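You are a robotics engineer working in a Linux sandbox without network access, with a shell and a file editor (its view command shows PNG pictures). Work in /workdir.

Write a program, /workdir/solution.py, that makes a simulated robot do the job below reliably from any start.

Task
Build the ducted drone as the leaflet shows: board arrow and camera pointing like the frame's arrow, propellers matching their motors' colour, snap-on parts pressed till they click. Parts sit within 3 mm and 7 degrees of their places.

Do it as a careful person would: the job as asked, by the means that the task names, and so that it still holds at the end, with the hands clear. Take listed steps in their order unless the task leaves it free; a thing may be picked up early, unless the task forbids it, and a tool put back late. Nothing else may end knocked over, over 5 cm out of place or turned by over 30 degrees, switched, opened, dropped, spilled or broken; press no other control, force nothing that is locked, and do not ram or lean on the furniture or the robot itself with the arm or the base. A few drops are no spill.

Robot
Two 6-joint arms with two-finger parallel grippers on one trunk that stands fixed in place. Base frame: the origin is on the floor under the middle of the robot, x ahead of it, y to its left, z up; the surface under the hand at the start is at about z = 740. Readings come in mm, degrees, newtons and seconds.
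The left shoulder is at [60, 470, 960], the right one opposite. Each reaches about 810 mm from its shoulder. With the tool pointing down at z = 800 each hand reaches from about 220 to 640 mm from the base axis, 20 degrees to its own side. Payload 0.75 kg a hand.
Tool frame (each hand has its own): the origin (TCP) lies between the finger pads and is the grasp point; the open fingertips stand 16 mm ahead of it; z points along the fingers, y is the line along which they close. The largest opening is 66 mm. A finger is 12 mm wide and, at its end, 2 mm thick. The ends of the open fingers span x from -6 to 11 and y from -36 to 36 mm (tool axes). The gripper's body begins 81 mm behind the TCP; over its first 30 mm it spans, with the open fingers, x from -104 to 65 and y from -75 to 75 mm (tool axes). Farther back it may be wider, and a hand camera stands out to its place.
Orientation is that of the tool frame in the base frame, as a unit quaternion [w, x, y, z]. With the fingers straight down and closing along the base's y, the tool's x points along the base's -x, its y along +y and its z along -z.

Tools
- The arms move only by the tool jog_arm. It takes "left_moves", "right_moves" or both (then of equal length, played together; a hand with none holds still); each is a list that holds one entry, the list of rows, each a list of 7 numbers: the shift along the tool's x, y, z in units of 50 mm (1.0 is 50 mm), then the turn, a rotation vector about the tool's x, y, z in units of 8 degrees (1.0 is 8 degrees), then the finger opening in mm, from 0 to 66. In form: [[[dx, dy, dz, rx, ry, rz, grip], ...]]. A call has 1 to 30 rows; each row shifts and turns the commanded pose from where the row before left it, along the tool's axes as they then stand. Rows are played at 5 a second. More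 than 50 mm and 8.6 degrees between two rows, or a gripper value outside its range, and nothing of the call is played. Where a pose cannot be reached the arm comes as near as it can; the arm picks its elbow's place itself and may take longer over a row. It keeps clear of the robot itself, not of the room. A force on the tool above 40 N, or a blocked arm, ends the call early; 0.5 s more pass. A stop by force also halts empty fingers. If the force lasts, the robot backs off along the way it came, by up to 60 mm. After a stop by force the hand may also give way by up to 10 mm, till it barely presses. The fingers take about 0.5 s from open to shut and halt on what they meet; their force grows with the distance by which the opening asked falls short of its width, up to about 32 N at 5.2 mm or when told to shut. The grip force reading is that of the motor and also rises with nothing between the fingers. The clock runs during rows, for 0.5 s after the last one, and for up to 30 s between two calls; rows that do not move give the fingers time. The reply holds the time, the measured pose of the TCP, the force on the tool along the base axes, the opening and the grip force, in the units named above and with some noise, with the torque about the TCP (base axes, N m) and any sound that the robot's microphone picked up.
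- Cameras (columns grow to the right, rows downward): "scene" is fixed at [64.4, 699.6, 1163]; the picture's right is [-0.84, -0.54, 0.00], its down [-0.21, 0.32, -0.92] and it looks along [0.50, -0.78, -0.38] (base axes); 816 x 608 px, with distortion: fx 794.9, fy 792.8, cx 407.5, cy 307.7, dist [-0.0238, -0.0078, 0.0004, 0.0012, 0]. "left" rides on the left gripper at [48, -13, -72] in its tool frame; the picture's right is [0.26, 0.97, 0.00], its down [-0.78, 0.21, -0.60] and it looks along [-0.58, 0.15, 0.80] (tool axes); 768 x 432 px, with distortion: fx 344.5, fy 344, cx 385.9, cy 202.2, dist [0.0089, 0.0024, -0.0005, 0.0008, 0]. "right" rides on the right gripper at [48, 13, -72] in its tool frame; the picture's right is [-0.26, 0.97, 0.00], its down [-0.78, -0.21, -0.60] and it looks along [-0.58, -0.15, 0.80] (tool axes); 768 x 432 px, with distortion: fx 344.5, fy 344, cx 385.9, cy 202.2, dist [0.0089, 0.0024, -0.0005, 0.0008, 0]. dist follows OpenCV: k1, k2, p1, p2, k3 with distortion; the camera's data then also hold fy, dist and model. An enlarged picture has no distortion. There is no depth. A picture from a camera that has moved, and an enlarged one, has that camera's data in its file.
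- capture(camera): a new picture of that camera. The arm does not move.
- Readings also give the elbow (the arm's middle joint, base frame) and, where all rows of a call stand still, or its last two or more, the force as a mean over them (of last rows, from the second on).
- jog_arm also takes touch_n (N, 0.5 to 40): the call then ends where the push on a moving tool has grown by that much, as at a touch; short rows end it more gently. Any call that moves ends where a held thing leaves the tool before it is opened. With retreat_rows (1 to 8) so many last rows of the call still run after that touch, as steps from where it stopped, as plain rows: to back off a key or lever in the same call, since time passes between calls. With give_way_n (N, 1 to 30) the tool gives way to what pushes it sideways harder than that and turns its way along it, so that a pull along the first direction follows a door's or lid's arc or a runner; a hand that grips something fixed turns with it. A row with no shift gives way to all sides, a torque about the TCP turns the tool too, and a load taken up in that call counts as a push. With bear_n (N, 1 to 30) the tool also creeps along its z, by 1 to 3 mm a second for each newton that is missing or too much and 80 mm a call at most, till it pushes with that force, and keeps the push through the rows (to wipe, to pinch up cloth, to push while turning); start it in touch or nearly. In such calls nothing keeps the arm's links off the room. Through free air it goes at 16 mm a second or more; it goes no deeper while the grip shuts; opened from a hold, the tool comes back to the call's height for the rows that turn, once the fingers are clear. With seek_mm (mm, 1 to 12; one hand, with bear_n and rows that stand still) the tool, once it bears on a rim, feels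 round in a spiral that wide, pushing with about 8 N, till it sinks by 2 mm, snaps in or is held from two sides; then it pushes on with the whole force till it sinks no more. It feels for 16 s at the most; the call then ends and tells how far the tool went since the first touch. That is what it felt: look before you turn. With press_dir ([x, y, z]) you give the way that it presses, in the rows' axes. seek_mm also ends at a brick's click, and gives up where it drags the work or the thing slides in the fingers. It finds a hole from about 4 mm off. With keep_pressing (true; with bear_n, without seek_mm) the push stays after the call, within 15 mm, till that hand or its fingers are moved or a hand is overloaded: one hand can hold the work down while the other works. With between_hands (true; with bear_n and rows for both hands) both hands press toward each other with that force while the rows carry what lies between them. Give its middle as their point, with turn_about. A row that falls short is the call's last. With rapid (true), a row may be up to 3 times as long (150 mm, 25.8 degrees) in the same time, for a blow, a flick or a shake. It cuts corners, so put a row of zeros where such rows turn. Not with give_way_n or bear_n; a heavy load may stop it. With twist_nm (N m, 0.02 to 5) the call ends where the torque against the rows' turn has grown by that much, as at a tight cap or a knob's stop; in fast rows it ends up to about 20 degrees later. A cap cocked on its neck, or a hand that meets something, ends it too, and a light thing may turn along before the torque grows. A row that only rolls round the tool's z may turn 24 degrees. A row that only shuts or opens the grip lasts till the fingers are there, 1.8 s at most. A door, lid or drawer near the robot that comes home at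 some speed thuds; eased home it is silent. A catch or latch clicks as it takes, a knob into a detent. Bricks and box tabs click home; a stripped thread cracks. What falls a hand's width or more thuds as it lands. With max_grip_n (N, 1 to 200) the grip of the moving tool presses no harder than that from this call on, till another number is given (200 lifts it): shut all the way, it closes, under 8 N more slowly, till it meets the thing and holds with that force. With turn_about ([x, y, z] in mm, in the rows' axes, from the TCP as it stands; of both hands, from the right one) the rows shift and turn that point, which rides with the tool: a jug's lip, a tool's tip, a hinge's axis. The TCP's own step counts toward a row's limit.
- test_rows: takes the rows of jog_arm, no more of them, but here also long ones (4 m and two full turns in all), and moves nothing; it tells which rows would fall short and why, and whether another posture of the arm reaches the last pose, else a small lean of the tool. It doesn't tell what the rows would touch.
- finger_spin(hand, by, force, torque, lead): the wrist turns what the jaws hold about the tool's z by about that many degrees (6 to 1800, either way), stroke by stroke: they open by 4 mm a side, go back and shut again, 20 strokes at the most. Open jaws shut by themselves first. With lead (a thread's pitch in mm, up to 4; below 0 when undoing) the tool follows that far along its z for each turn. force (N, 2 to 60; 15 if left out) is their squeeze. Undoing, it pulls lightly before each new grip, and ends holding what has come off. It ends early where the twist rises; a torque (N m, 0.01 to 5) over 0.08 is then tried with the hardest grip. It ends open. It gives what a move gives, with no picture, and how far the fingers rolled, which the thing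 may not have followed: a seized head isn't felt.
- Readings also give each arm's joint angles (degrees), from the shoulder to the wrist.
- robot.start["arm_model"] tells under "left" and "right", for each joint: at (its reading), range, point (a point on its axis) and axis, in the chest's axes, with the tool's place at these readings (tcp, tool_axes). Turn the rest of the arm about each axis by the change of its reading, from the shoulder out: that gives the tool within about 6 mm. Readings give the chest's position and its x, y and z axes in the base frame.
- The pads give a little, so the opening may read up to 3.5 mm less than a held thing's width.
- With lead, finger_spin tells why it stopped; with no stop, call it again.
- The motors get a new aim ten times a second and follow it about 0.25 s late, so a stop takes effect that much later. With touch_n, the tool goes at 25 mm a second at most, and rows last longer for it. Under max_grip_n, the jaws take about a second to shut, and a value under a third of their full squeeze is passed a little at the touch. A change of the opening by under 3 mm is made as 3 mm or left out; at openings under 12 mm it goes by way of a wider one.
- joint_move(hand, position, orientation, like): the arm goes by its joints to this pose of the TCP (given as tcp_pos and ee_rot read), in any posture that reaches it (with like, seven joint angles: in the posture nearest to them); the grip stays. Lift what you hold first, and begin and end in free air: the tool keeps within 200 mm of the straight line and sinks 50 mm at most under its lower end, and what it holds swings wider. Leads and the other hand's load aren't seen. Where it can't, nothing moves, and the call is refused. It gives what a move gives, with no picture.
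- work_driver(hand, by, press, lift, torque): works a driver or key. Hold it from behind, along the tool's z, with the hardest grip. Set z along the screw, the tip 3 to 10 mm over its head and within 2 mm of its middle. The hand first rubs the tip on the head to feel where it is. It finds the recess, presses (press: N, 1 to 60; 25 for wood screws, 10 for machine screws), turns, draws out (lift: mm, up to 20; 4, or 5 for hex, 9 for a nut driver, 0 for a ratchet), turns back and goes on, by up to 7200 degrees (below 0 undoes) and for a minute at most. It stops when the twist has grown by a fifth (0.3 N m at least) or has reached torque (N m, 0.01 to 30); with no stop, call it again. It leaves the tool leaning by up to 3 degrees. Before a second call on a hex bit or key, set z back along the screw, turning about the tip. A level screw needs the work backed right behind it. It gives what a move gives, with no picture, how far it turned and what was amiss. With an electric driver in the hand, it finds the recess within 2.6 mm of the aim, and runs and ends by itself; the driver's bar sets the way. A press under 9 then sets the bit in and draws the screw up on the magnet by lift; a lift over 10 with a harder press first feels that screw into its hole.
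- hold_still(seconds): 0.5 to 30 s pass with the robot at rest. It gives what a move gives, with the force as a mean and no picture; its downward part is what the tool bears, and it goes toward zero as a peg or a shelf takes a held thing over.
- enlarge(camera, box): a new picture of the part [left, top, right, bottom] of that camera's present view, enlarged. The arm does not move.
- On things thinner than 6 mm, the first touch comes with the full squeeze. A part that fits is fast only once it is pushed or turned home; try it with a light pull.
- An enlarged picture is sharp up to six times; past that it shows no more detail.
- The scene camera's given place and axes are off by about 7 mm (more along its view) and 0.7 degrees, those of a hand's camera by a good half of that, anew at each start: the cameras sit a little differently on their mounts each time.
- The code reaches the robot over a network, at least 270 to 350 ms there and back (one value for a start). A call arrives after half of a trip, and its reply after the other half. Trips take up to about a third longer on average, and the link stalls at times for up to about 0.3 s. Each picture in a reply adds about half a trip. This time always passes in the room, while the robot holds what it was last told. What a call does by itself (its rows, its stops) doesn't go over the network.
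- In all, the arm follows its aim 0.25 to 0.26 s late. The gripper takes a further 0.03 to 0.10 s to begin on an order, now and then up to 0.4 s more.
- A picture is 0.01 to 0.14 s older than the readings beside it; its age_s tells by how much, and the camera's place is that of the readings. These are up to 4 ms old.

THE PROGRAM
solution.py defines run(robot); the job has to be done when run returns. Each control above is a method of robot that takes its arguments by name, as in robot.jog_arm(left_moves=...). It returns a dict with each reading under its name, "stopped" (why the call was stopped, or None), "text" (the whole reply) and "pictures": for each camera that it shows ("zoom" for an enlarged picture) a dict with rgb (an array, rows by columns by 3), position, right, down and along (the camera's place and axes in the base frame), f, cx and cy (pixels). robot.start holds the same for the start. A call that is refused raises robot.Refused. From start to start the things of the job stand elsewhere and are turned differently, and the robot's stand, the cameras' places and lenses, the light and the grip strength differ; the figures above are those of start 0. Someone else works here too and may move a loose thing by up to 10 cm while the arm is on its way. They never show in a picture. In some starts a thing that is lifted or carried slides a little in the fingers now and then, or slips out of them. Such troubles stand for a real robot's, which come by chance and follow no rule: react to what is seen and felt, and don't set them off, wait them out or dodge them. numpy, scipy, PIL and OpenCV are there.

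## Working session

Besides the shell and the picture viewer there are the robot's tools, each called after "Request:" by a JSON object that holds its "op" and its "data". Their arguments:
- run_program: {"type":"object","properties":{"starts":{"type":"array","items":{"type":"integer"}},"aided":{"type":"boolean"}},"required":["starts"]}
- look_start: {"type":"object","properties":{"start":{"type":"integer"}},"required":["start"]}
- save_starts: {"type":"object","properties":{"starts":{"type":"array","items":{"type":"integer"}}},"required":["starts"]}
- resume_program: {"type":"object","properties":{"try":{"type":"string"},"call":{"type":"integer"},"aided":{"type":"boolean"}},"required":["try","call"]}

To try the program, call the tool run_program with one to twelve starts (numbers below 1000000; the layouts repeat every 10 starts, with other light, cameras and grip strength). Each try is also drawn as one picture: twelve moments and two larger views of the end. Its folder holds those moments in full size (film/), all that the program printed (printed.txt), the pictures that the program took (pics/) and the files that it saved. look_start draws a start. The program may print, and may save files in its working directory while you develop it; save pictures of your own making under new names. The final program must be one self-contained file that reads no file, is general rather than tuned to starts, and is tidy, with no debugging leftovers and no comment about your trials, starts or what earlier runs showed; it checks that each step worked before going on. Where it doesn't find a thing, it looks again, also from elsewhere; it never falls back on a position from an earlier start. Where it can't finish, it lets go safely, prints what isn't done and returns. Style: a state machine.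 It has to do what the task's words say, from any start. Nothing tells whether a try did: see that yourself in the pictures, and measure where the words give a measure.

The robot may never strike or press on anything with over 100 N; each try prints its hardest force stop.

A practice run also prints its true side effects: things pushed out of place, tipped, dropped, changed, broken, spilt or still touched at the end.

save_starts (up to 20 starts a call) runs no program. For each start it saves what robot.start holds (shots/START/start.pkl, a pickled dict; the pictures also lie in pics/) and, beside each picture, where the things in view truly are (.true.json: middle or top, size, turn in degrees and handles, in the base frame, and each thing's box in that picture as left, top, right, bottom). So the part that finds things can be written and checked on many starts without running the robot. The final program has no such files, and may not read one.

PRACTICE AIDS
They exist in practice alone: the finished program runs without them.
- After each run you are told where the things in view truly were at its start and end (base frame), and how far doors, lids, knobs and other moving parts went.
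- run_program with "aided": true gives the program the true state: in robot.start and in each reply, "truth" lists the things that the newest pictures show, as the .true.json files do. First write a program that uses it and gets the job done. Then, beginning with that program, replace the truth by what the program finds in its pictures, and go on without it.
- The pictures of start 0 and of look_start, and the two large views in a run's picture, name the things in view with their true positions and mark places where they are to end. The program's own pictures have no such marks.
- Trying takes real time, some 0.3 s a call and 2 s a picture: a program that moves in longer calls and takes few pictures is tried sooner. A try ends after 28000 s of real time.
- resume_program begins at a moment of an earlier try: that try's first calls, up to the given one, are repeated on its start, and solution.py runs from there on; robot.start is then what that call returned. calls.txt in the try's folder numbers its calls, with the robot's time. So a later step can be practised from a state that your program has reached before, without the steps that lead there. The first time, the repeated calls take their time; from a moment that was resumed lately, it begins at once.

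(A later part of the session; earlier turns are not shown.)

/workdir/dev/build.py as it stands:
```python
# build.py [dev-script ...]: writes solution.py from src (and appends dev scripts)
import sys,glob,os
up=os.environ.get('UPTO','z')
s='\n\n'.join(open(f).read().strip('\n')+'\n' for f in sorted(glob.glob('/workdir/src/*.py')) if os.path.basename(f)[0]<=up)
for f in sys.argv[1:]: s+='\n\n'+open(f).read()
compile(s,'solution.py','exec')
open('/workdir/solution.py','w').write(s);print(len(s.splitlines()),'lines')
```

Request:
{"op": "run_program", "data": {"starts": [0,1,3,4], "aided": true}}

```text
start 0: the program ran to its end; ended at 2308 s after 1582 calls; force stops 0; side effects: none; picture: runs/036_start0/film.png
truly, at the start (base frame, mm): ducted drone frame middle [528.0, -92.0, 756.0], turned -90.0 degrees; flight board middle [426.0, -342.0, 746.0], turned -57.0 degrees; propeller duct middle [377.0, 72.0, 753.0], turned -97.0 degrees; propeller duct middle [385.0, -189.0, 753.0], turned -73.0 degrees; propeller duct middle [618.0, -285.0, 753.0], turned -90.0 degrees; propeller duct middle [545.0, 60.0, 753.0], turned -61.0 degrees; push-on propeller middle [428.0, 254.0, 748.0], turned -90.0 degrees; push-on propeller middle [579.0, 239.0, 748.0], turned -93.0 degrees; push-on propeller middle [636.0, 209.0, 748.0], turned -112.0 degrees; push-on propeller middle [521.0, 200.0, 748.0], turned -127.0 degrees; camera canopy middle [683.0, -406.0, 754.0], turned -90.0 degrees; clip-in battery middle [515.0, -414.0, 749.0], turned -4.0 degrees; video antenna middle [708.0, 199.0, 762.0], turned -86.0 degrees; thumb nut middle [450.0, 337.0, 746.0], turned -90.0 degrees; thumb nut middle [508.0, 337.0, 746.0], turned -90.0 degrees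; spacer middle [450.0, 387.0, 752.0], turned -90.0 degrees
truly, at the end (base frame, mm): ducted drone frame middle [422.0, -173.0, 756.0], turned -51.0 degrees; propeller duct middle [501.0, -185.0, 760.0], turned -141.0 degrees; propeller duct middle [416.0, -252.0, 760.0], turned -51.0 degrees; propeller duct middle [344.0, -161.0, 760.0], turned 55.0 degrees; propeller duct middle [428.0, -94.0, 760.0], turned -141.0 degrees; push-on propeller middle [344.0, -161.0, 772.0], turned 145.0 degrees; push-on propeller middle [428.0, -94.0, 772.0], turned 129.0 degrees; push-on propeller middle [501.0, -185.0, 772.0], turned 129.0 degrees; push-on propeller middle [416.0, -252.0, 772.0], turned 129.0 degrees; camera canopy middle [422.0, -173.0, 762.0], turned -51.0 degrees; clip-in battery middle [422.0, -173.0, 780.0], turned -51.0 degrees; video antenna middle [461.0, -142.0, 770.0], turned -157.0 degrees; spacer middle [450.0, 387.0, 752.0], turned -90.0 degrees; thumb nut middle [450.0, 337.0, 746.0], turned -90.0 degrees; top plate middle [480.0, 475.0, 748.0], turned -95.0 degrees; spacer middle [508.0, 387.0, 752.0], turned -90.0 degrees
The drone is built.

start 1: the program ran to its end; ended at 2263 s after 1454 calls; force stops 0; side effects: none; picture: runs/036_start1/film.png
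truly, at the start (base frame, mm): ducted drone frame middle [569.0, -67.0, 756.0], turned -87.0 degrees; flight board middle [467.0, -438.0, 746.0], turned -65.0 degrees; propeller duct middle [441.0, 78.0, 753.0], turned -105.0 degrees; propeller duct middle [453.0, -256.0, 753.0], turned -80.0 degrees; propeller duct middle [599.0, -266.0, 753.0], turned -89.0 degrees; propeller duct middle [566.0, 97.0, 753.0], turned -68.0 degrees; push-on propeller middle [455.0, 263.0, 748.0], turned -86.0 degrees; push-on propeller middle [580.0, 255.0, 748.0], turned -115.0 degrees; push-on propeller middle [660.0, 179.0, 748.0], turned -108.0 degrees; push-on propeller middle [421.0, 207.0, 748.0], turned -87.0 degrees; camera canopy middle [583.0, -395.0, 754.0], turned -110.0 degrees; clip-in battery middle [502.0, -362.0, 749.0], turned 16.0 degrees; video antenna middle [722.0, 244.0, 762.0], turned -120.0 degrees; thumb nut middle [450.0, 337.0, 746.0], turned -90.0 degrees; spacer middle [450.0, 387.0, 752.0], turned -90.0 degrees; thumb nut middle [508.0, 337.0, 746.0], turned -90.0 degrees
truly, at the end (base frame, mm): ducted drone frame middle [409.0, -177.0, 756.0], turned -52.0 degrees; propeller duct middle [487.0, -190.0, 760.0], turned -142.0 degrees; propeller duct middle [402.0, -256.0, 760.0], turned -52.0 degrees; propeller duct middle [331.0, -165.0, 760.0], turned -52.0 degrees; propeller duct middle [416.0, -98.0, 760.0], turned -126.0 degrees; push-on propeller middle [331.0, -165.0, 772.0], turned 128.0 degrees; push-on propeller middle [416.0, -98.0, 772.0], turned 145.0 degrees; push-on propeller middle [487.0, -190.0, 772.0], turned 128.0 degrees; push-on propeller middle [402.0, -256.0, 772.0], turned 129.0 degrees; camera canopy middle [409.0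, -178.0, 762.0], turned -52.0 degrees; clip-in battery middle [409.0, -177.0, 780.0], turned 128.0 degrees; video antenna middle [448.0, -147.0, 770.0], turned 140.0 degrees; spacer middle [450.0, 387.0, 752.0], turned -90.0 degrees; thumb nut middle [450.0, 337.0, 746.0], turned -90.0 degrees; top plate middle [480.0, 475.0, 748.0], turned -95.0 degrees; spacer middle [508.0, 387.0, 752.0], turned -90.0 degrees
The drone is built.

start 3: the program ran to its end; ended at 2365 s after 1563 calls; force stops 0; side effects: none; picture: runs/036_start3/film.png
truly, at the start (base frame, mm): ducted drone frame middle [566.0, -56.0, 756.0], turned -108.0 degrees; flight board middle [449.0, -356.0, 746.0], turned -84.0 degrees; propeller duct middle [393.0, 67.0, 753.0], turned -92.0 degrees; propeller duct middle [394.0, -173.0, 753.0], turned -57.0 degrees; propeller duct middle [592.0, -249.0, 753.0], turned -116.0 degrees; propeller duct middle [630.0, 99.0, 753.0], turned -86.0 degrees; push-on propeller middle [452.0, 166.0, 748.0], turned -107.0 degrees; push-on propeller middle [579.0, 246.0, 748.0], turned -106.0 degrees; push-on propeller middle [644.0, 218.0, 748.0], turned -102.0 degrees; push-on propeller middle [530.0, 141.0, 748.0], turned -76.0 degrees; camera canopy middle [614.0, -356.0, 754.0], turned -102.0 degrees; clip-in battery middle [527.0, -423.0, 749.0], turned -10.0 degrees; video antenna middle [712.0, 208.0, 762.0], turned -76.0 degrees; thumb nut middle [450.0, 337.0, 746.0], turned -90.0 degrees; thumb nut middle [508.0, 337.0, 746.0], turned -90.0 degrees; spacer middle [450.0, 387.0, 752.0], turned -90.0 degrees
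truly, at the end (base frame, mm): ducted drone frame middle [414.0, -172.0, 756.0], turned -51.0 degrees; propeller duct middle [492.0, -184.0, 760.0], turned -142.0 degrees; propeller duct middle [408.0, -251.0, 760.0], turned -51.0 degrees; propeller duct middle [336.0, -160.0, 760.0], turned -52.0 degrees; propeller duct middle [420.0, -93.0, 760.0], turned -141.0 degrees; push-on propeller middle [336.0, -160.0, 772.0], turned 129.0 degrees; push-on propeller middle [408.0, -251.0, 772.0], turned 129.0 degrees; push-on propeller middle [492.0, -184.0, 772.0], turned 144.0 degrees; push-on propeller middle [420.0, -93.0, 772.0], turned 129.0 degrees; camera canopy middle [413.0, -173.0, 762.0], turned -51.0 degrees; clip-in battery middle [414.0, -172.0, 780.0], turned -51.0 degrees; video antenna middle [452.0, -142.0, 770.0], turned -172.0 degrees; spacer middle [450.0, 387.0, 752.0], turned -90.0 degrees; thumb nut middle [450.0, 337.0, 746.0], turned -90.0 degrees; spacer middle [508.0, 387.0, 752.0], turned -90.0 degrees; top plate middle [480.0, 475.0, 748.0], turned -95.0 degrees
Setback: the fingers did not get down round the duct
The drone is built.

start 4: the program ran to its end; ended at 2227 s after 1466 calls; force stops 0; side effects: none; picture: runs/036_start4/film.png
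truly, at the start (base frame, mm): ducted drone frame middle [531.0, -91.0, 756.0], turned -72.0 degrees; propeller duct middle [477.0, 100.0, 753.0], turned -82.0 degrees; propeller duct middle [462.0, -289.0, 753.0], turned -76.0 degrees; propeller duct middle [652.0, -268.0, 753.0], turned -99.0 degrees; propeller duct middle [649.0, 67.0, 753.0], turned -80.0 degrees; push-on propeller middle [353.0, 142.0, 748.0], turned -113.0 degrees; push-on propeller middle [456.0, 228.0, 748.0], turned -74.0 degrees; push-on propeller middle [649.0, 202.0, 748.0], turned -79.0 degrees; push-on propeller middle [553.0, 250.0, 748.0], turned -71.0 degrees; camera canopy middle [632.0, -401.0, 754.0], turned -84.0 degrees; clip-in battery middle [520.0, -418.0, 749.0], turned 7.0 degrees; video antenna middle [553.0, 145.0, 762.0], turned -69.0 degrees; thumb nut middle [450.0, 337.0, 746.0], turned -90.0 degrees; thumb nut middle [508.0, 337.0, 746.0], turned -90.0 degrees; spacer middle [450.0, 387.0, 752.0], turned -90.0 degrees; spacer middle [508.0, 387.0, 752.0], turned -90.0 degrees
truly, at the end (base frame, mm): ducted drone frame middle [408.0, -176.0, 756.0], turned -53.0 degrees; propeller duct middle [330.0, -162.0, 760.0], turned -143.0 degrees; propeller duct middle [401.0, -254.0, 760.0], turned -53.0 degrees; propeller duct middle [487.0, -189.0, 760.0], turned -54.0 degrees; propeller duct middle [416.0, -97.0, 760.0], turned -143.0 degrees; push-on propeller middle [330.0, -162.0, 772.0], turned 127.0 degrees; push-on propeller middle [401.0, -254.0, 772.0], turned 127.0 degrees; push-on propeller middle [487.0, -189.0, 772.0], turned 126.0 degrees; push-on propeller middle [416.0, -97.0, 772.0], turned 128.0 degrees; camera canopy middle [408.0, -176.0,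 762.0], turned -53.0 degrees; clip-in battery middle [408.0, -176.0, 780.0], turned 127.0 degrees; video antenna middle [447.0, -146.0, 770.0], turned -148.0 degrees; spacer middle [450.0, 387.0, 752.0], turned -90.0 degrees; thumb nut middle [450.0, 337.0, 746.0], turned -90.0 degrees; top plate middle [480.0, 475.0, 748.0], turned -95.0 degrees; spacer middle [508.0, 387.0, 752.0], turned -90.0 degrees
The drone is built.
```

```bash
cd /workdir && python3 dev/build.py && wc -l solution.py && awk 'length>120' solution.py | head; grep -n -i -E "truth|pickle|open\(|import " solution.py | head -30; python3 -m py_compile solution.py && echo ok; ls src dev
```

```text
2333 lines
2333 solution.py
8:import copy
9:import heapq
10:import itertools
11:import re
13:import cv2
14:import numpy as np
15:from scipy.spatial import cKDTree
16:from scipy.spatial.transform import Rotation
ok
dev:
an1.py
an2.py
an3.pkl
an3.py
an4.py
brief.py
build.py
cal0.pkl
calset.py
conf.py
det0.py
drops.py
ed.py
exp_common.py
fing0.py
fr.py
fr2.py
fr3.py
fr4.py
fr5.py
fr6.py
held.py
hunt.py
init0.py
items.py
jt.py
jt2.py
jt3.py
kin0.py
lastpics.py
lay2.py
lib.py
loops.py
m.py
models_v0.py
mv.py
mvs.py
pk2m.py
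plansim.py
qs.py
rel.py
sheet.py
solution_033.py
src_033
st.py
tints.py
tints2.py
tune.py
tune2.py
verify.py
x_cal.py
x_deaf.py
x_drop.py
x_exp.py
x_fric.py
x_fric2.py
x_fric3.py
x_log.py
x_res.py
x_shift.py

src:
a_geometry.py
b_shape.py
c_models.py
d_vision.py
e_belief.py
f_arm.py
g_parts.py
h_hand.py
i_bench.py
j_plan.py
k_job.py
```

```bash
cd /workdir && grep -n -i -E "start [0-9]|run [0-9]|trial|tried|earlier|debug|TODO|XXX|practice|aided" solution.py | head -30; echo ----; sed -n 1,30p solution.py; echo ...; grep -n "print(" solution.py; python3 -m pyflakes solution.py 2>&1 | head
```

```text
1270:        self.hunts = 0  # so many shapes have been tried in all attitudes, which is slow
1475:        def tried(poses, span, density, count):
1489:        fits = tried([placed(turn(UP * yaw), 0) for yaw in kind.yaws(6)], span, 1.4, 3)
1491:        fits += tried(poses, span, 6.5 / np.sqrt(kind.size), 24)
1495:                fits += [fit for _, T in fits[:3] for fit in tried([varied(T) for _ in range(40)], 9, 1.4, 3)]
1522:        trials = [(first, *self.try_pose(hand, view, part, T, spread(6, 6), 12)) for first, T in suspects]
1523:        areas = self.mispainted(hand, view, part, [T for _, _, T in trials])
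1524:        merits = [first + second for first, second, _ in trials] - np.minimum((areas - areas.min()) / 500, 0.2)
1525:        first, second, T = trials[np.argmax(merits)]
----
"""Builds the ducted drone in the order of its leaflet: board, canopy, ducts, propellers, battery, antenna.

The parts are found by fitting painted models of them to the pictures of the hand cameras. One Kalman filter keeps their
poses together with the errors of the arms' readings and of the cameras' mounts. The right hand stands the frame on a
site that it reaches well and fits each part there; the left hand brings over the parts that lie beyond the right one.
Job, at the end of this file, is the state machine.
"""
import copy
import heapq
import itertools
import re

import cv2
import numpy as np
from scipy.spatial import cKDTree
from scipy.spatial.transform import Rotation

# ---------------------------------------------------------------- geometry
# Poses are 4x4 matrices, lengths are mm, and angles are radians unless a name says otherwise.

TABLE = 740.0
UP = np.array([0.0, 0.0, 1.0])
DEG = np.pi / 180


def turn(vector):
    return cv2.Rodrigues(np.asarray(vector, float))[0]


def turn_vector(matrix):
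...
1936:                print("Setback:", trouble)
1941:        print("Not done: " + ", ".join(missing) if missing else "The drone is built.")
1975:                print(f"The {hand.side} camera does not show the fingers.")
1995:            print("Not found:", ", ".join(part.kind.name for part in self.bench.lost))
python3.13: No module named pyflakes
```

```bash
cd /workdir && cat src/k_job.py
```

```text
# ---------------------------------------------------------------- moving with care

def hand_cloud(bench, hand):
    """The gripper and what it carries, in the tool's axes."""
    load = [carry(inverse(hand.pose()), cloud[::4]) for cloud in clouds(bench.load(hand))]
    return np.concatenate([GRIPPER_CLOUD, spread_apart(FINGER_CLOUDS, hand.opening),
                           spread_apart(KNUCKLE_CLOUDS, hand.opening), *load])


def ground(bench, hand):
    """The relief of what a hand does not carry."""
    return Relief(clouds(part for part in bench.parts if part not in bench.load(hand)), 12)


def travel(bench, hand, goal, clearance=10.0, rest=3):
    """Go up, over everything that lies in between and down to a pose."""
    load, relief, body = bench.load(hand), ground(bench, hand), hand_cloud(bench, hand)
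    start, end = hand.pose(), goal
    route = [start] + hand.route(start, end, 15)
    needed = np.array([T[2, 3] + clearance - relief.clearance(carry(T, body), 0) for T in route])
    height = max(needed.max(), min(start[2, 3], end[2, 3]))
    corners = [shifted(T, UP * max(0, height - T[2, 3])) for T in (start, end)]
    commands = [hand.command_for(hand.reading_for(T), 1) for T in corners]
    if corners[0][2, 3] > start[2, 3] + 2:
        checked(hand.climb(UP * (corners[0][2, 3] - start[2, 3]), 10 if load else 20))
    if not hand.command_known:
        hand.anchor(commands[0])
    poses = hand.route(hand.command, commands[1], 22 if load else 35)
    poses += poses[-1:] + hand.route(commands[1], hand.command_for(hand.reading_for(end), -1), 15)
    checked(hand.play(poses, rest))


def viewpoint(bench, hand, point, distance, rolls, flat=0.0):
    """A free pose from which a hand sees a point between its fingertips, or None. flat turns the view toward level."""
    eye, relief, body = hand.mount[:3, 3], ground(bench, hand), hand_cloud(bench, hand)
    outward = turn(UP * hand.bearing(point)) @ -SIDEWAYS
    for extra, lean, roll in itertools.product((0, 40), (0, 12, 24, -12, 36, -24, -36), rolls):
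        sight = eye + (distance + extra) * unit(FINGERTIPS - eye)
        T = hand.posed(point, roll, outward * lean * DEG) @ pose(rotation=turn(-SIDEWAYS * flat)) @ pose(-sight)
        cloud = carry(T, body)
        if (tool_lean(T) < 40 * DEG and hand.reaches(T, 2) and cloud[:, 0].min() > ROBOT_FRONT + 10
                and relief.clearance(cloud, CLUTTER) > 15):
            return T
    return None


# ---------------------------------------------------------------- choosing what to do next

HANDOVER = np.array([320.0, 0.0])  # both hands reach this point with upright fingers
SITE = np.array([410.0, -175.0])  # the right hand reaches all of a drone that stands about here
PUSHED = 100.0  # someone else may move a loose part this far


class Errand:
    """One part to be taken by a hand and put on a seat, or on the table at a pose."""

    def __init__(self, hand, part, grip, seat=None, spot=None):
        self.hand, self.part, self.grip, self.seat, self.spot = hand, part, grip, seat, spot
        self.tries, self.clung = 0, False


class Planner:
    """Knows the leaflet and the building site, and gives the next errand."""

    def __init__(self, bench):
        self.bench, self.left, self.right = bench, bench.left, bench.right
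        self.frame = next(part for part in bench.lost if part.kind is FRAME)
        self.seats, self.site = leaflet(), None

    def open_seats(self):
        return [seat for seat in self.seats if seat.part is None]

    def loose(self):
        fitted = [seat.part for seat in self.seats]
        return [part for part in self.bench.parts if part not in fitted and part is not self.frame]

    def on_frame(self, part):
        return inverse(self.frame.pose()) @ part.pose()

    def in_the_way(self, site):
        """The loose parts that have tumbled, or that stand on the ground of the finished drone."""
        discs = carry(site, [(0, 0, 0)] + [(x, y, 0) for (x, y), _ in MOTORS])
        return [part for part in self.loose() if not part.standing
                or norm((discs - part.middle())[:, :2]).min() < DUCT.radius + part.kind.size + 12]

    def workable(self, T, spare=0.0):
        """Whether the right hand can do all that is left on a frame at a pose, with so many mm to spare."""
        tools = [T @ seat.pose_held(seat.grips[0].held) @ seat.grips[0].tool for seat in self.open_seats()]
        return (norm(T[:2, 3] - HANDOVER) > 170 + spare and norm(T[:2, 3] - SITE) < 130 - spare
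                and abs(wrap(yaw_of(T) - self.right.bearing(T[:3, 3]) - np.pi)) < 35 * DEG
                and all(self.right.reaches(shifted(tool, z * UP), 0.6 + spare / 12) for tool in tools for z in (0, 60))
                and all(carry(tool, GRIPPER_CLOUD)[:, 0].min() > ROBOT_FRONT + 10 + spare for tool in tools))

    def choose_site(self):
        spots = SITE + np.mgrid[-20:81:10, -80:41:10].reshape(2, -1).T
        spots = spots[(self.right.distance(spots) < 478) & (norm(spots - HANDOVER) > 190)]
        sites = [FRAME.standing(*spot, self.right.bearing(spot) + np.pi) for spot in spots]
        sites.sort(key=lambda site: 60 * len(self.in_the_way(site)) + norm(site[:2, 3] - SITE))
        return next((site for site in sites if self.workable(site, 15)), sites[0])

    def next_errand(self):
        placed = self.frame.standing and self.frame.oriented and self.workable(self.frame.pose())
        if placed:
            self.site = self.frame.pose()
        elif self.site is None or self.bench.held_by(self.frame) or norm(self.site[:2, 3] - self.frame.place()[:2]) < 5:
            self.site = self.choose_site()
        blocking, errand = self.in_the_way(self.site), None
        step = [seat for seat in self.open_seats() if seat.step == self.open_seats()[0].step]
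        if placed and len(blocking) < 2:
            errand = self.fitting(blocking or self.loose(), step)
        if not placed and not blocking:
            errand = self.delivery(self.frame)
        parts = blocking or ([part for part in self.loose() if part.kind is step[0].kind] if placed else [self.frame])
        return errand or self.relay(parts) or self.clearing(parts)

    def fitting(self, parts, seats):
        """An errand that brings one of some parts to the first seat of a step, or to one that it lies on already."""
        for part in sorted(parts, key=lambda part: norm(part.place()[:2] - HANDOVER)):
            own = [seat for seat in seats if seat.kind is part.kind]
            near = [seat for seat in own if seat.miss(self.on_frame(part))[0] < 8]
            errand = self.delivery(part, (near or own)[0]) if own else None
            if errand:
                return errand
        return None

    def last_grip(self, room, place, seat):
        """A grip with which the right hand can take a part from a place to its seat, or the frame to the site."""
        if seat:
            return next(room.grips(self.right, place, seat.grips), None)
        return next((grip for grip in itertools.islice(room.grips(self.right, place), 12)
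                     if room.allows(self.right, self.site @ grip.tool, grip)), None)

    def delivery(self, part, seat=None):
        grip = self.last_grip(Room(self.bench, part), part.pose(), seat)
        return grip and Errand(self.right, part, grip, seat, None if seat else self.site)

    def relay(self, parts, keep_out=()):
        """An errand that brings one of these parts to a free spot, if possible one from which it can be delivered."""
        options = sorted(itertools.product((self.left, self.right), parts),
                         key=lambda option: option[0].distance(option[1].place()))
        for hand, part in options:
            room = Room(self.bench, part)
            for grip in itertools.islice(room.grips(hand, part.pose()), 4):
                spot = self.spot_for(hand, room, grip, grip.held, keep_out)
                if spot is not None:
                    return Errand(hand, part, grip, spot=spot)
        return None

    def clearing(self, parts):
        """An errand that takes a neighbour away from one of these parts."""
        def gaps(other):
            return [norm((other.place() - part.place())[:2]) - other.kind.radius - part.kind.radius
                    for part in parts if part is not other] or [np.inf]

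        keep_out = [(part.place(), part.kind.radius + 35) for part in parts]
        for other in sorted(self.loose(), key=lambda other: min(gaps(other))):
            errand = self.relay([other], keep_out) if min(gaps(other)) < 45 else None
            if errand:
                return errand
        return None

    def spot_for(self, hand, room, grip, held, keep_out=(), away=0.0):
        """Where to put a part that sits so in a hand: about so far away, and as upright as the hand can lean for it."""
        part, kind = room.part, room.part.kind
        seat = next((seat for seat in self.seats if seat.kind is kind), None)
        if seat:
            keep_out = [*keep_out, (self.site[:3, 3], DRONE_RADIUS)] + [(HANDOVER, 45)] * (hand is self.right)
        others = [other for other in self.bench.parts if other is not part and other.holder is not part]
        spots = free_spots(others, kind.size + 18, keep_out)
        if part.standing:
            spots = spots[(self.right.distance(spots) < 555) & (self.right.distance(spots) > 300)]
            spots = spots[norm(spots - part.place()[:2]) > 15]
            aim, leans = HANDOVER if hand is self.left else part.place()[:2], [STEEPEST]
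        else:
            spots = spots[(hand.distance(spots) < 520) & (hand.distance(spots) > 330)]
            aim, leans = part.place()[:2], np.array([52, 45, 38, 30, 15]) * DEG
        spots = spots[np.argsort(np.abs(norm(spots - aim) - away))]
        spots = spots[:40] if part.standing else spots[:240:6]
        fingers = inverse(held)[:3, 2]
        for lean, spot in itertools.product(leans, spots):
            tilt = turn(unit(np.cross(fingers, -UP)) * max(tool_lean(inverse(held)) - lean, 0))
            now = yaw_of(part.pose() @ pose(rotation=tilt.T)) + hand.bearing(spot) - hand.bearing(part.place())
            sideways = hand.bearing(spot) + np.pi / 2 - np.arctan2(fingers[1], fingers[0])
            yaws = now + np.array([0, 30, -30, 60, -60, 90, -90]) * DEG
            if not part.standing and norm(fingers[:2]) > 0.3:
                yaws = sideways + np.array([0, 180, 30, 150, -30, -150]) * DEG
            for yaw in yaws:
                place = kind.resting(*spot, turn(UP * yaw) @ tilt)
                if (room.allows(hand, place @ inverse(held), grip, 1.5)
                        and (not part.standing or self.last_grip(room, place, seat))):
                    return place
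        return None

    def any_spot(self, hand, part):
        """Where to lay a part down under upright fingers: near by, and as free of the others as can be."""
        others = [other for other in self.bench.parts if other not in self.bench.load(hand)]
        spots = free_spots([], 0)
        spots = spots[(hand.distance(spots) < 520) & (hand.distance(spots) > 330)]
        room = np.min([norm(spots - other.place()[:2]) - other.kind.radius for other in others], 0)
        spot = spots[np.argmax(np.minimum(room, part.kind.size + 18) - norm(spots - part.place()[:2]) / 100)]
        return part.kind.resting(*spot, (hand.posed(np.r_[spot, TABLE]) @ part.local())[:3, :3])


# ---------------------------------------------------------------- the job

class Job:
    """The state machine. Each state is a method that does one thing, checks it and returns the next state."""

    PATIENCE = 130  # errands and setbacks, after which the job is given up
    HUNTS = 100  # after so many hunts for fallen parts, only standing ones are looked for

    def __init__(self, robot):
        self.bench, self.refused = Bench(robot), robot.Refused
        self.plan, self.left, self.right = Planner(self.bench), self.bench.left, self.bench.right
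        self.frame, self.errand, self.active = self.plan.frame, None, None
        self.lookouts, self.unsure, self.suspicion, self.calibrated = [], [], None, False
        self.effort, self.fruitless, self.inspections = 0, 0, 0

    def run(self, state=None):
        state = state or self.calibrate
        while state:
            try:
                state = state()
            except (Trouble, self.refused, ValueError, cv2.error) as trouble:
                print("Setback:", trouble)
                self.effort += 1
                spare = self.PATIENCE + 10 - self.effort
                state = self.recover if spare > 0 else self.abandon if spare > -3 else None
        missing = [seat.kind.name for seat in self.plan.open_seats()]
        print("Not done: " + ", ".join(missing) if missing else "The drone is built.")

    def park(self, hand):
        travel(self.bench, hand, hand.posed(np.array([330, hand.shoulder[1] * 0.85, TABLE + 170])), rest=0)

    def use(self, hand):
        """Only one hand at a time is over the work."""
        if self.active not in (None, hand):
            self.park(self.active)
        self.active = hand
        return hand

    def loaded(self):
        """The hand that holds a part, if either does."""
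        return next((hand for hand in (self.left, self.right) if self.bench.held_by(hand)), None)

    def look_from(self, hand, point, distance, rolls, flat=0.0):
        """Bring a hand to where it sees a point. False if there is no such place."""
        if not self.bench.held_by(hand):
            hand.opening = OPEN
        T = viewpoint(self.bench, hand, point, distance, rolls, flat)
        if T is not None:
            travel(self.bench, self.use(hand), T)
        return T is not None

    # -- finding the parts

    def calibrate(self):
        for hand in (self.left, self.right):
            for height, roll in ((200, 0), (230, 25), (170, -25), (170, 60), (200, -60)):
                hand.anchor(hand.posed(np.array([330, hand.shoulder[1] * 0.85, TABLE + height]), roll * DEG))
                if hand.calibrate():
                    break
            else:
                print(f"The {hand.side} camera does not show the fingers.")
                return None
        self.calibrated = True
        return self.search

    def search(self):
        """List the places to look at: first where the missing parts were last, then all the bench, twice."""
        places = [part.last_place for part in self.bench.lost if part.last_place is not None]
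        grid = [(470, y) for y in (-400, -260, -120, 60, 200)] + [(630, y) for y in (200, 60, -260, -400)]
        grid += [(350, y) for y in (-400, -260, -120, 60, 200)]
        self.lookouts = [(place, 230, roll) for roll in (0, 70, -70) for place in places]
        self.lookouts += [(np.array([x, y, TABLE]), 270, roll) for roll in (0, 45) for x, y in grid]
        return self.survey

    def survey(self):
        if not self.bench.lost:
            self.fruitless = 0
            return self.choose
< truncated lines 282-289 >
... -25])) * DEG
        hand = self.left if point[1] > 10 else self.right
        if self.look_from(hand, point, distance, rolls):
            self.suspicion = self.bench.discover(hand)
        return self.confirm if self.suspicion else self.survey

    def confirm(self):
        """Look from a second side at what may be a fallen part."""
        hand, (part, suspects), self.suspicion = self.active, self.suspicion, None
        roll = hand.attitude(hand.pose())[0]
        rolls = roll - np.sign(roll + 1e-9) * np.array([80, 55, -55, 30]) * DEG
        self.look_from(hand, carry(suspects[0][1], part.kind.middle), 200, rolls)
        self.bench.confirm(hand, part, suspects)
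        return self.survey

    def miss(self, part, fallen=False):
        """A part is not where it should be."""
        self.bench.lose(part, fallen or not part.standing)
        return self.search

    def distrust(self):
        """Something may have been pushed into the hand's way, so the loose parts round about are to be seen again."""
        place, own = self.errand.hand.pose()[:3, 3], self.errand.part
        self.unsure = [part for part in self.plan.loose() if part is not own
                       and norm((part.place() - place)[:2]) < PUSHED + part.kind.radius + own.kind.radius]

    def review(self):
        """See whether a part is still in its place, unless another lies over it."""
        part = self.unsure.pop()
        hand = self.left if part.place()[1] > 10 else self.right
        if (part in self.plan.loose() and not self.bench.covered(part)
                and self.look_from(hand, part.middle(), 200, np.array([0, 25, -25]) * DEG)
                and not self.bench.observe(hand, part, wide=True)):
            return self.miss(part)
        return self.choose

    def orient(self):
        """Look along a part to tell its front from its back."""
        hand, part = self.errand.hand, self.errand.part
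        for swing, flat in ((0, 20), (30, 20), (-30, 20), (0, 0), (90, 10), (180, 10)):
            roll = wrap(hand.bearing(part.place()) - yaw_of(part.pose()), np.pi) + swing * DEG
            if not self.look_from(hand, part.middle(), 160 + 0.5 * part.kind.radius, [wrap(roll)], flat * DEG):
                continue
            if not self.bench.observe(hand, part, wide=True):
                return self.miss(part)
            self.bench.orient(hand, part)
            if part.oriented:
                return self.choose
        return self.miss(part, fallen=True)

    def choose(self):
        if self.loaded():
            return self.put_away
        if self.unsure:
            return self.review
        for seat, part in itertools.product(self.plan.open_seats(), self.plan.loose()):
            if seat.clicked and part.kind is seat.kind and seat.holds(self.plan.on_frame(part)):
                seat.take(part, self.frame)
        if not self.plan.open_seats():
            return self.inspect
        self.effort += 1
        if self.effort >= self.PATIENCE:
            return self.give_up
        self.errand = self.plan.next_errand()
        if self.errand is None:
            self.bench.squeeze += 1
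            return self.choose if self.bench.squeeze <= 4 else self.give_up
        part = self.errand.part
        return self.orient if not part.oriented and (part.standing or self.errand.seat) else self.approach

    # -- taking a part

    def way_to_grip(self):
        return grasping(self.errand.hand, self.errand.part.pose(), self.errand.grip)

    def approach(self):
        hand, part, grip = self.use(self.errand.hand), self.errand.part, self.errand.grip
        hand.opening = OPEN if part.standing else min(grip.opening + 20, OPEN)
        travel(self.bench, hand, self.way_to_grip().tool(APPROACH))
        self.way_to_grip().line_up(APPROACH)
        if not self.bench.observe(hand, part, wide=True):
            part.failed_grips.append(grip)
            return self.miss(part)
        return self.grasp if Room(self.bench, part).allows(hand, part.pose() @ grip.tool, grip, 0) else self.choose

    def grasp(self):
        hand, part, grip, seat = self.errand.hand, self.errand.part, self.errand.grip, self.errand.seat
        hand.opening = grip.opening
        hand.sounds.clear()
        if len(part.failed_grips) > 1:
            self.distrust()
        part.failed_grips.append(grip)
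        self.way_to_grip().line_up(34)
        self.way_to_grip().glide(26)
        if not self.bench.observe(hand, part):
            raise Trouble(f"the {part.kind.name} was lost from sight")
        for _ in range(3):
            if self.way_to_grip().glide(12)[1] < 2.5:
                break
            self.way_to_grip().line_up(28)
        far, aside = self.way_to_grip().glide(0)
        if far > 2.5 or aside > 2.5:
            raise Trouble(f"the fingers did not get down round the {part.kind.name}")
        checked(hand.grip(0))
        if not grip.width - 4.5 < hand.width < grip.width + 2:
            raise Trouble(f"the {part.kind.name} was missed")
        part.failed_grips.clear()
        seated = seat and seat.holds(self.plan.on_frame(part))
        part.attach(hand, grip.held, spread((1.2, 0.3, 1.2), (2, 3, 3)))
        if seat and not seated:
            seat.clicked = False
        return self.press if seated else self.carry

    # -- carrying it

    def feels_load(self):
        return self.errand.hand.width > self.errand.grip.width - 4.5

    def look_at_load(self):
        """A part that is bound for a seat has to be seen. For the table it will do that the fingers feel it."""
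        hand, part = self.errand.hand, self.errand.part
        part.doubt(0.4, 1)
        seen = self.feels_load() and self.bench.observe(hand, part)
        if not seen and (self.errand.seat or not self.feels_load() or hand.width < SHUT):
            raise Trouble(f"the {part.kind.name} is not seen in the hand")

    def look_at_frame(self, doubt=0.3, without=None):
        self.frame.doubt(doubt, 0.7 * doubt)
        if not self.bench.observe(self.right, self.frame, without):
            self.bench.lose(self.frame)
            raise Trouble("the frame is not where it was")

    def way_down(self):
        """The way of the part in the hand to its seat or its spot."""
        hand, part, seat = self.errand.hand, self.errand.part, self.errand.seat
        if not seat:
            fingers = carry(self.errand.spot @ inverse(part.local()), spread_apart(FINGER_CLOUDS, hand.width))
            spot = shifted(self.errand.spot, UP * max(TABLE + 2 - fingers[:, 2].min(), 0))
            return Way(hand, spot, part.local(), entry=1)
        return Way(hand, self.frame.pose() @ seat.pose_held(part.local()), part.local(), entry=seat.engage)

    def fits_down(self):
        """Whether the hand can follow the part down, as that now sits in it."""
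        return Room(self.bench, self.errand.part).allows(self.errand.hand, self.way_down().tool(3), self.errand.grip, 0)

    def engaged(self):
        """Whether the part in the hand reaches into its seat."""
        far, aside = self.way_down().standing()
        return bool(self.errand.seat) and far < self.errand.seat.engage and norm(aside) < 8

    def withdraw(self):
        """Lift the part off its seat. If the frame comes up with it, it is fast after all, and both go back down."""
        hand, seat = self.errand.hand, self.errand.seat
        back = Way(hand, hand.pose(), np.eye(4), entry=seat.engage)
        checked(hand.climb((seat.engage + 30) * UP))
        self.frame.doubt(1, 0.7)
        if self.bench.observe(hand, self.frame):
            return self.carry
        back.line_up(seat.engage + 12)
        back.glide(0)
        seat.clicked = True
        self.let_go(self.frame)
        return self.check

    def carry(self):
        if self.engaged():
            return self.withdraw
        way = self.way_down()
        self.errand.tries += 1
        if self.errand.tries > 8 or not self.fits_down():
            return self.put_away
        travel(self.bench, way.hand, way.tool(way.entry + 30))
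        way.line_up(way.entry + 30)
        self.look_at_load()
        if not self.fits_down():
            return self.put_away
        return self.align if self.errand.seat else self.set_down

    def put_away(self):
        """Take the part in the hand to a free spot, clear of what may block its seat, to be gripped afresh."""
        hand, part, grip = self.use(self.errand.hand), self.errand.part, self.errand.grip
        self.distrust()
        spot = self.plan.spot_for(hand, Room(self.bench, part), grip, part.local(), away=190 * bool(self.errand.seat))
        self.errand = Errand(hand, part, grip, spot=self.plan.any_spot(hand, part) if spot is None else spot)
        travel(self.bench, hand, self.way_down().tool(30))
        return self.set_down

    # -- putting it down

    def let_go(self, holder):
        hand, part = self.errand.hand, self.errand.part
        place = part.pose()
        for opening in [self.errand.grip.opening, 0] * 3 * self.errand.clung + [self.errand.grip.opening]:
            hand.grip(opening)
        self.bench.squeeze = 0
        if holder is not None:
            part.attach(holder, inverse(holder.pose()) @ place, spread(1.5, 2))
        elif lean_of(place) < 8 * DEG:
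            part.stand(place)
        else:
            part.attach(None, place, spread(10, 10))
        checked(hand.climb(-APPROACH * hand.pose()[:3, 2]))
        hand.grip(OPEN)

    def set_down(self):
        hand, part, held = self.errand.hand, self.errand.part, self.errand.part.local()
        self.way_down().line_up(14)
        if self.way_down().glide(-0.3)[0] > 3:
            self.way_down().glide(-0.3)
        self.let_go(None)
        if part.standing and self.bench.observe(hand, part, wide=True):
            return self.search
        hand.grip(0)
        if hand.width > SHUT and self.errand.tries < 8:
            part.attach(hand, held, spread(2, 5))
            self.errand.clung = True
            return self.carry
        hand.grip(OPEN)
        if part.standing:
            self.distrust()
        return self.miss(part, fallen=True)

    def align(self):
        seat = self.errand.seat
        self.look_at_frame()
        self.way_down().line_up(seat.engage + 24)
        self.way_down().glide(seat.engage + 13)
        self.look_at_load()
        self.look_at_frame()
        if norm(gap(self.way_down().goal, self.errand.part.pose())[3:]) > (3 + 0.5 * self.errand.tries) * DEG:
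            return self.carry
        far, aside = self.way_down().glide(seat.engage + 2)
        if far > seat.engage + 4 or aside > 0.9 + 0.1 * self.errand.tries:
            return self.carry
        far, _ = self.way_down().glide(-3, guided=seat.engage - 2)
        return self.press if far < seat.engage - 2 or self.right.clicked() else self.carry

    def fast(self):
        """Whether the errand's part has clicked home."""
        hand, seat = self.errand.hand, self.errand.seat
        if seat and hand.sounds:
            seat.clicked = hand.clicked()
        return bool(seat and seat.clicked)

    def press(self):
        hand, seat, part = self.right, self.errand.seat, self.errand.part
        for _ in range(0 if seat.kind is BOARD else 7):
            if hand.clicked() or norm(hand.force) > 34 or hand.bear(4, part.local()):
                break
        seat.presses += 1
        hand.play(hand.route(hand.command, hand.command_for(hand.read, 0), 8), 2)
        if not self.fast():
            self.look_at_load()
            if self.way_down().standing()[0] > 2.5:
                return self.carry
        self.let_go(self.frame)
        return self.check

    def check(self):
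        seat, part = self.errand.seat, self.errand.part
        if self.fast():
            part.attach(self.frame, seat.pose_for(part.local()), spread(0.7, 1.2))
        self.look_at_frame(2, without=part)
        if not self.bench.observe(self.right, part):
            return self.miss(part)
        if seat.holds(part.local()) and (seat.clicked or seat.kind is BOARD or seat.presses > 2):
            seat.take(part, self.frame)
        else:
            part.attach(None, part.pose(), spread(2, 2))
            part.oriented = not part.kind.lookalikes
        return self.choose

    # -- setbacks and the end

    def recover(self):
        """Keep what is still in the hand; else free the fingers and draw back."""
        if not self.calibrated or self.active is None:
            return self.search if self.calibrated else self.calibrate
        hand = self.active
        for part in self.bench.held_by(hand):
            if self.fast() and self.way_down().standing()[0] < 8:
                self.let_go(self.frame)
                return self.check
            if self.feels_load() and "left the tool" not in (hand.reply["stopped"] or ""):
                if self.engaged():
                    return self.withdraw
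                seen = self.bench.observe(hand, part)
                if seen or hand.width > SHUT:
                    checked(hand.climb(np.clip(TABLE + 150 - hand.pose()[2, 3], 1, 25) * UP))
                    return self.search if self.bench.lost else self.carry if seen else self.put_away
            self.bench.lose(part, fallen=True)
        if hand.opening < hand.width + 5:
            hand.grip(hand.width + 10)
        checked(hand.climb(-APPROACH * hand.pose()[:3, 2]))
        return self.search

    def inspect(self):
        """See, from one side or another, that every part still sits on its seat. The board is hidden."""
        unseen = [seat for seat in self.plan.seats if seat.kind is not BOARD]
        self.inspections += 1
        for roll in (0, 80, -80, 140):
            if not unseen or not self.look_from(self.right, self.frame.place() + 25 * UP, 230, [roll * DEG]):
                continue
            self.look_at_frame(2)
            for seat in list(unseen):
                seat.part.doubt(1.5, 3)
                if self.bench.observe(self.right, seat.part) and seat.holds(seat.part.local()):
                    unseen.remove(seat)
                seat.take(seat.part, self.frame)
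        for seat in unseen if self.inspections < 3 else ():
            self.bench.lose(seat.part, fallen=True)
            seat.part = None
        return self.search if self.bench.lost else self.finish

    def give_up(self):
        return self.put_away if self.loaded() else self.finish

    def abandon(self):
        """With no orderly way left: lower what the hand holds where it is, and let go."""
        hand = self.loaded()
        if hand:
            room = ground(self.bench, hand).clearance(carry(hand.pose(), hand_cloud(self.bench, hand)), 0)
            hand.play(hand.route(hand.command, shifted(hand.command, -max(room - 3, 0) * UP), 8), 2, touch_n=10)
            self.let_go(None)
        return self.finish

    def finish(self):
        if self.active:
            self.park(self.active)
        return None


def run(robot):
    Job(robot).run()
```

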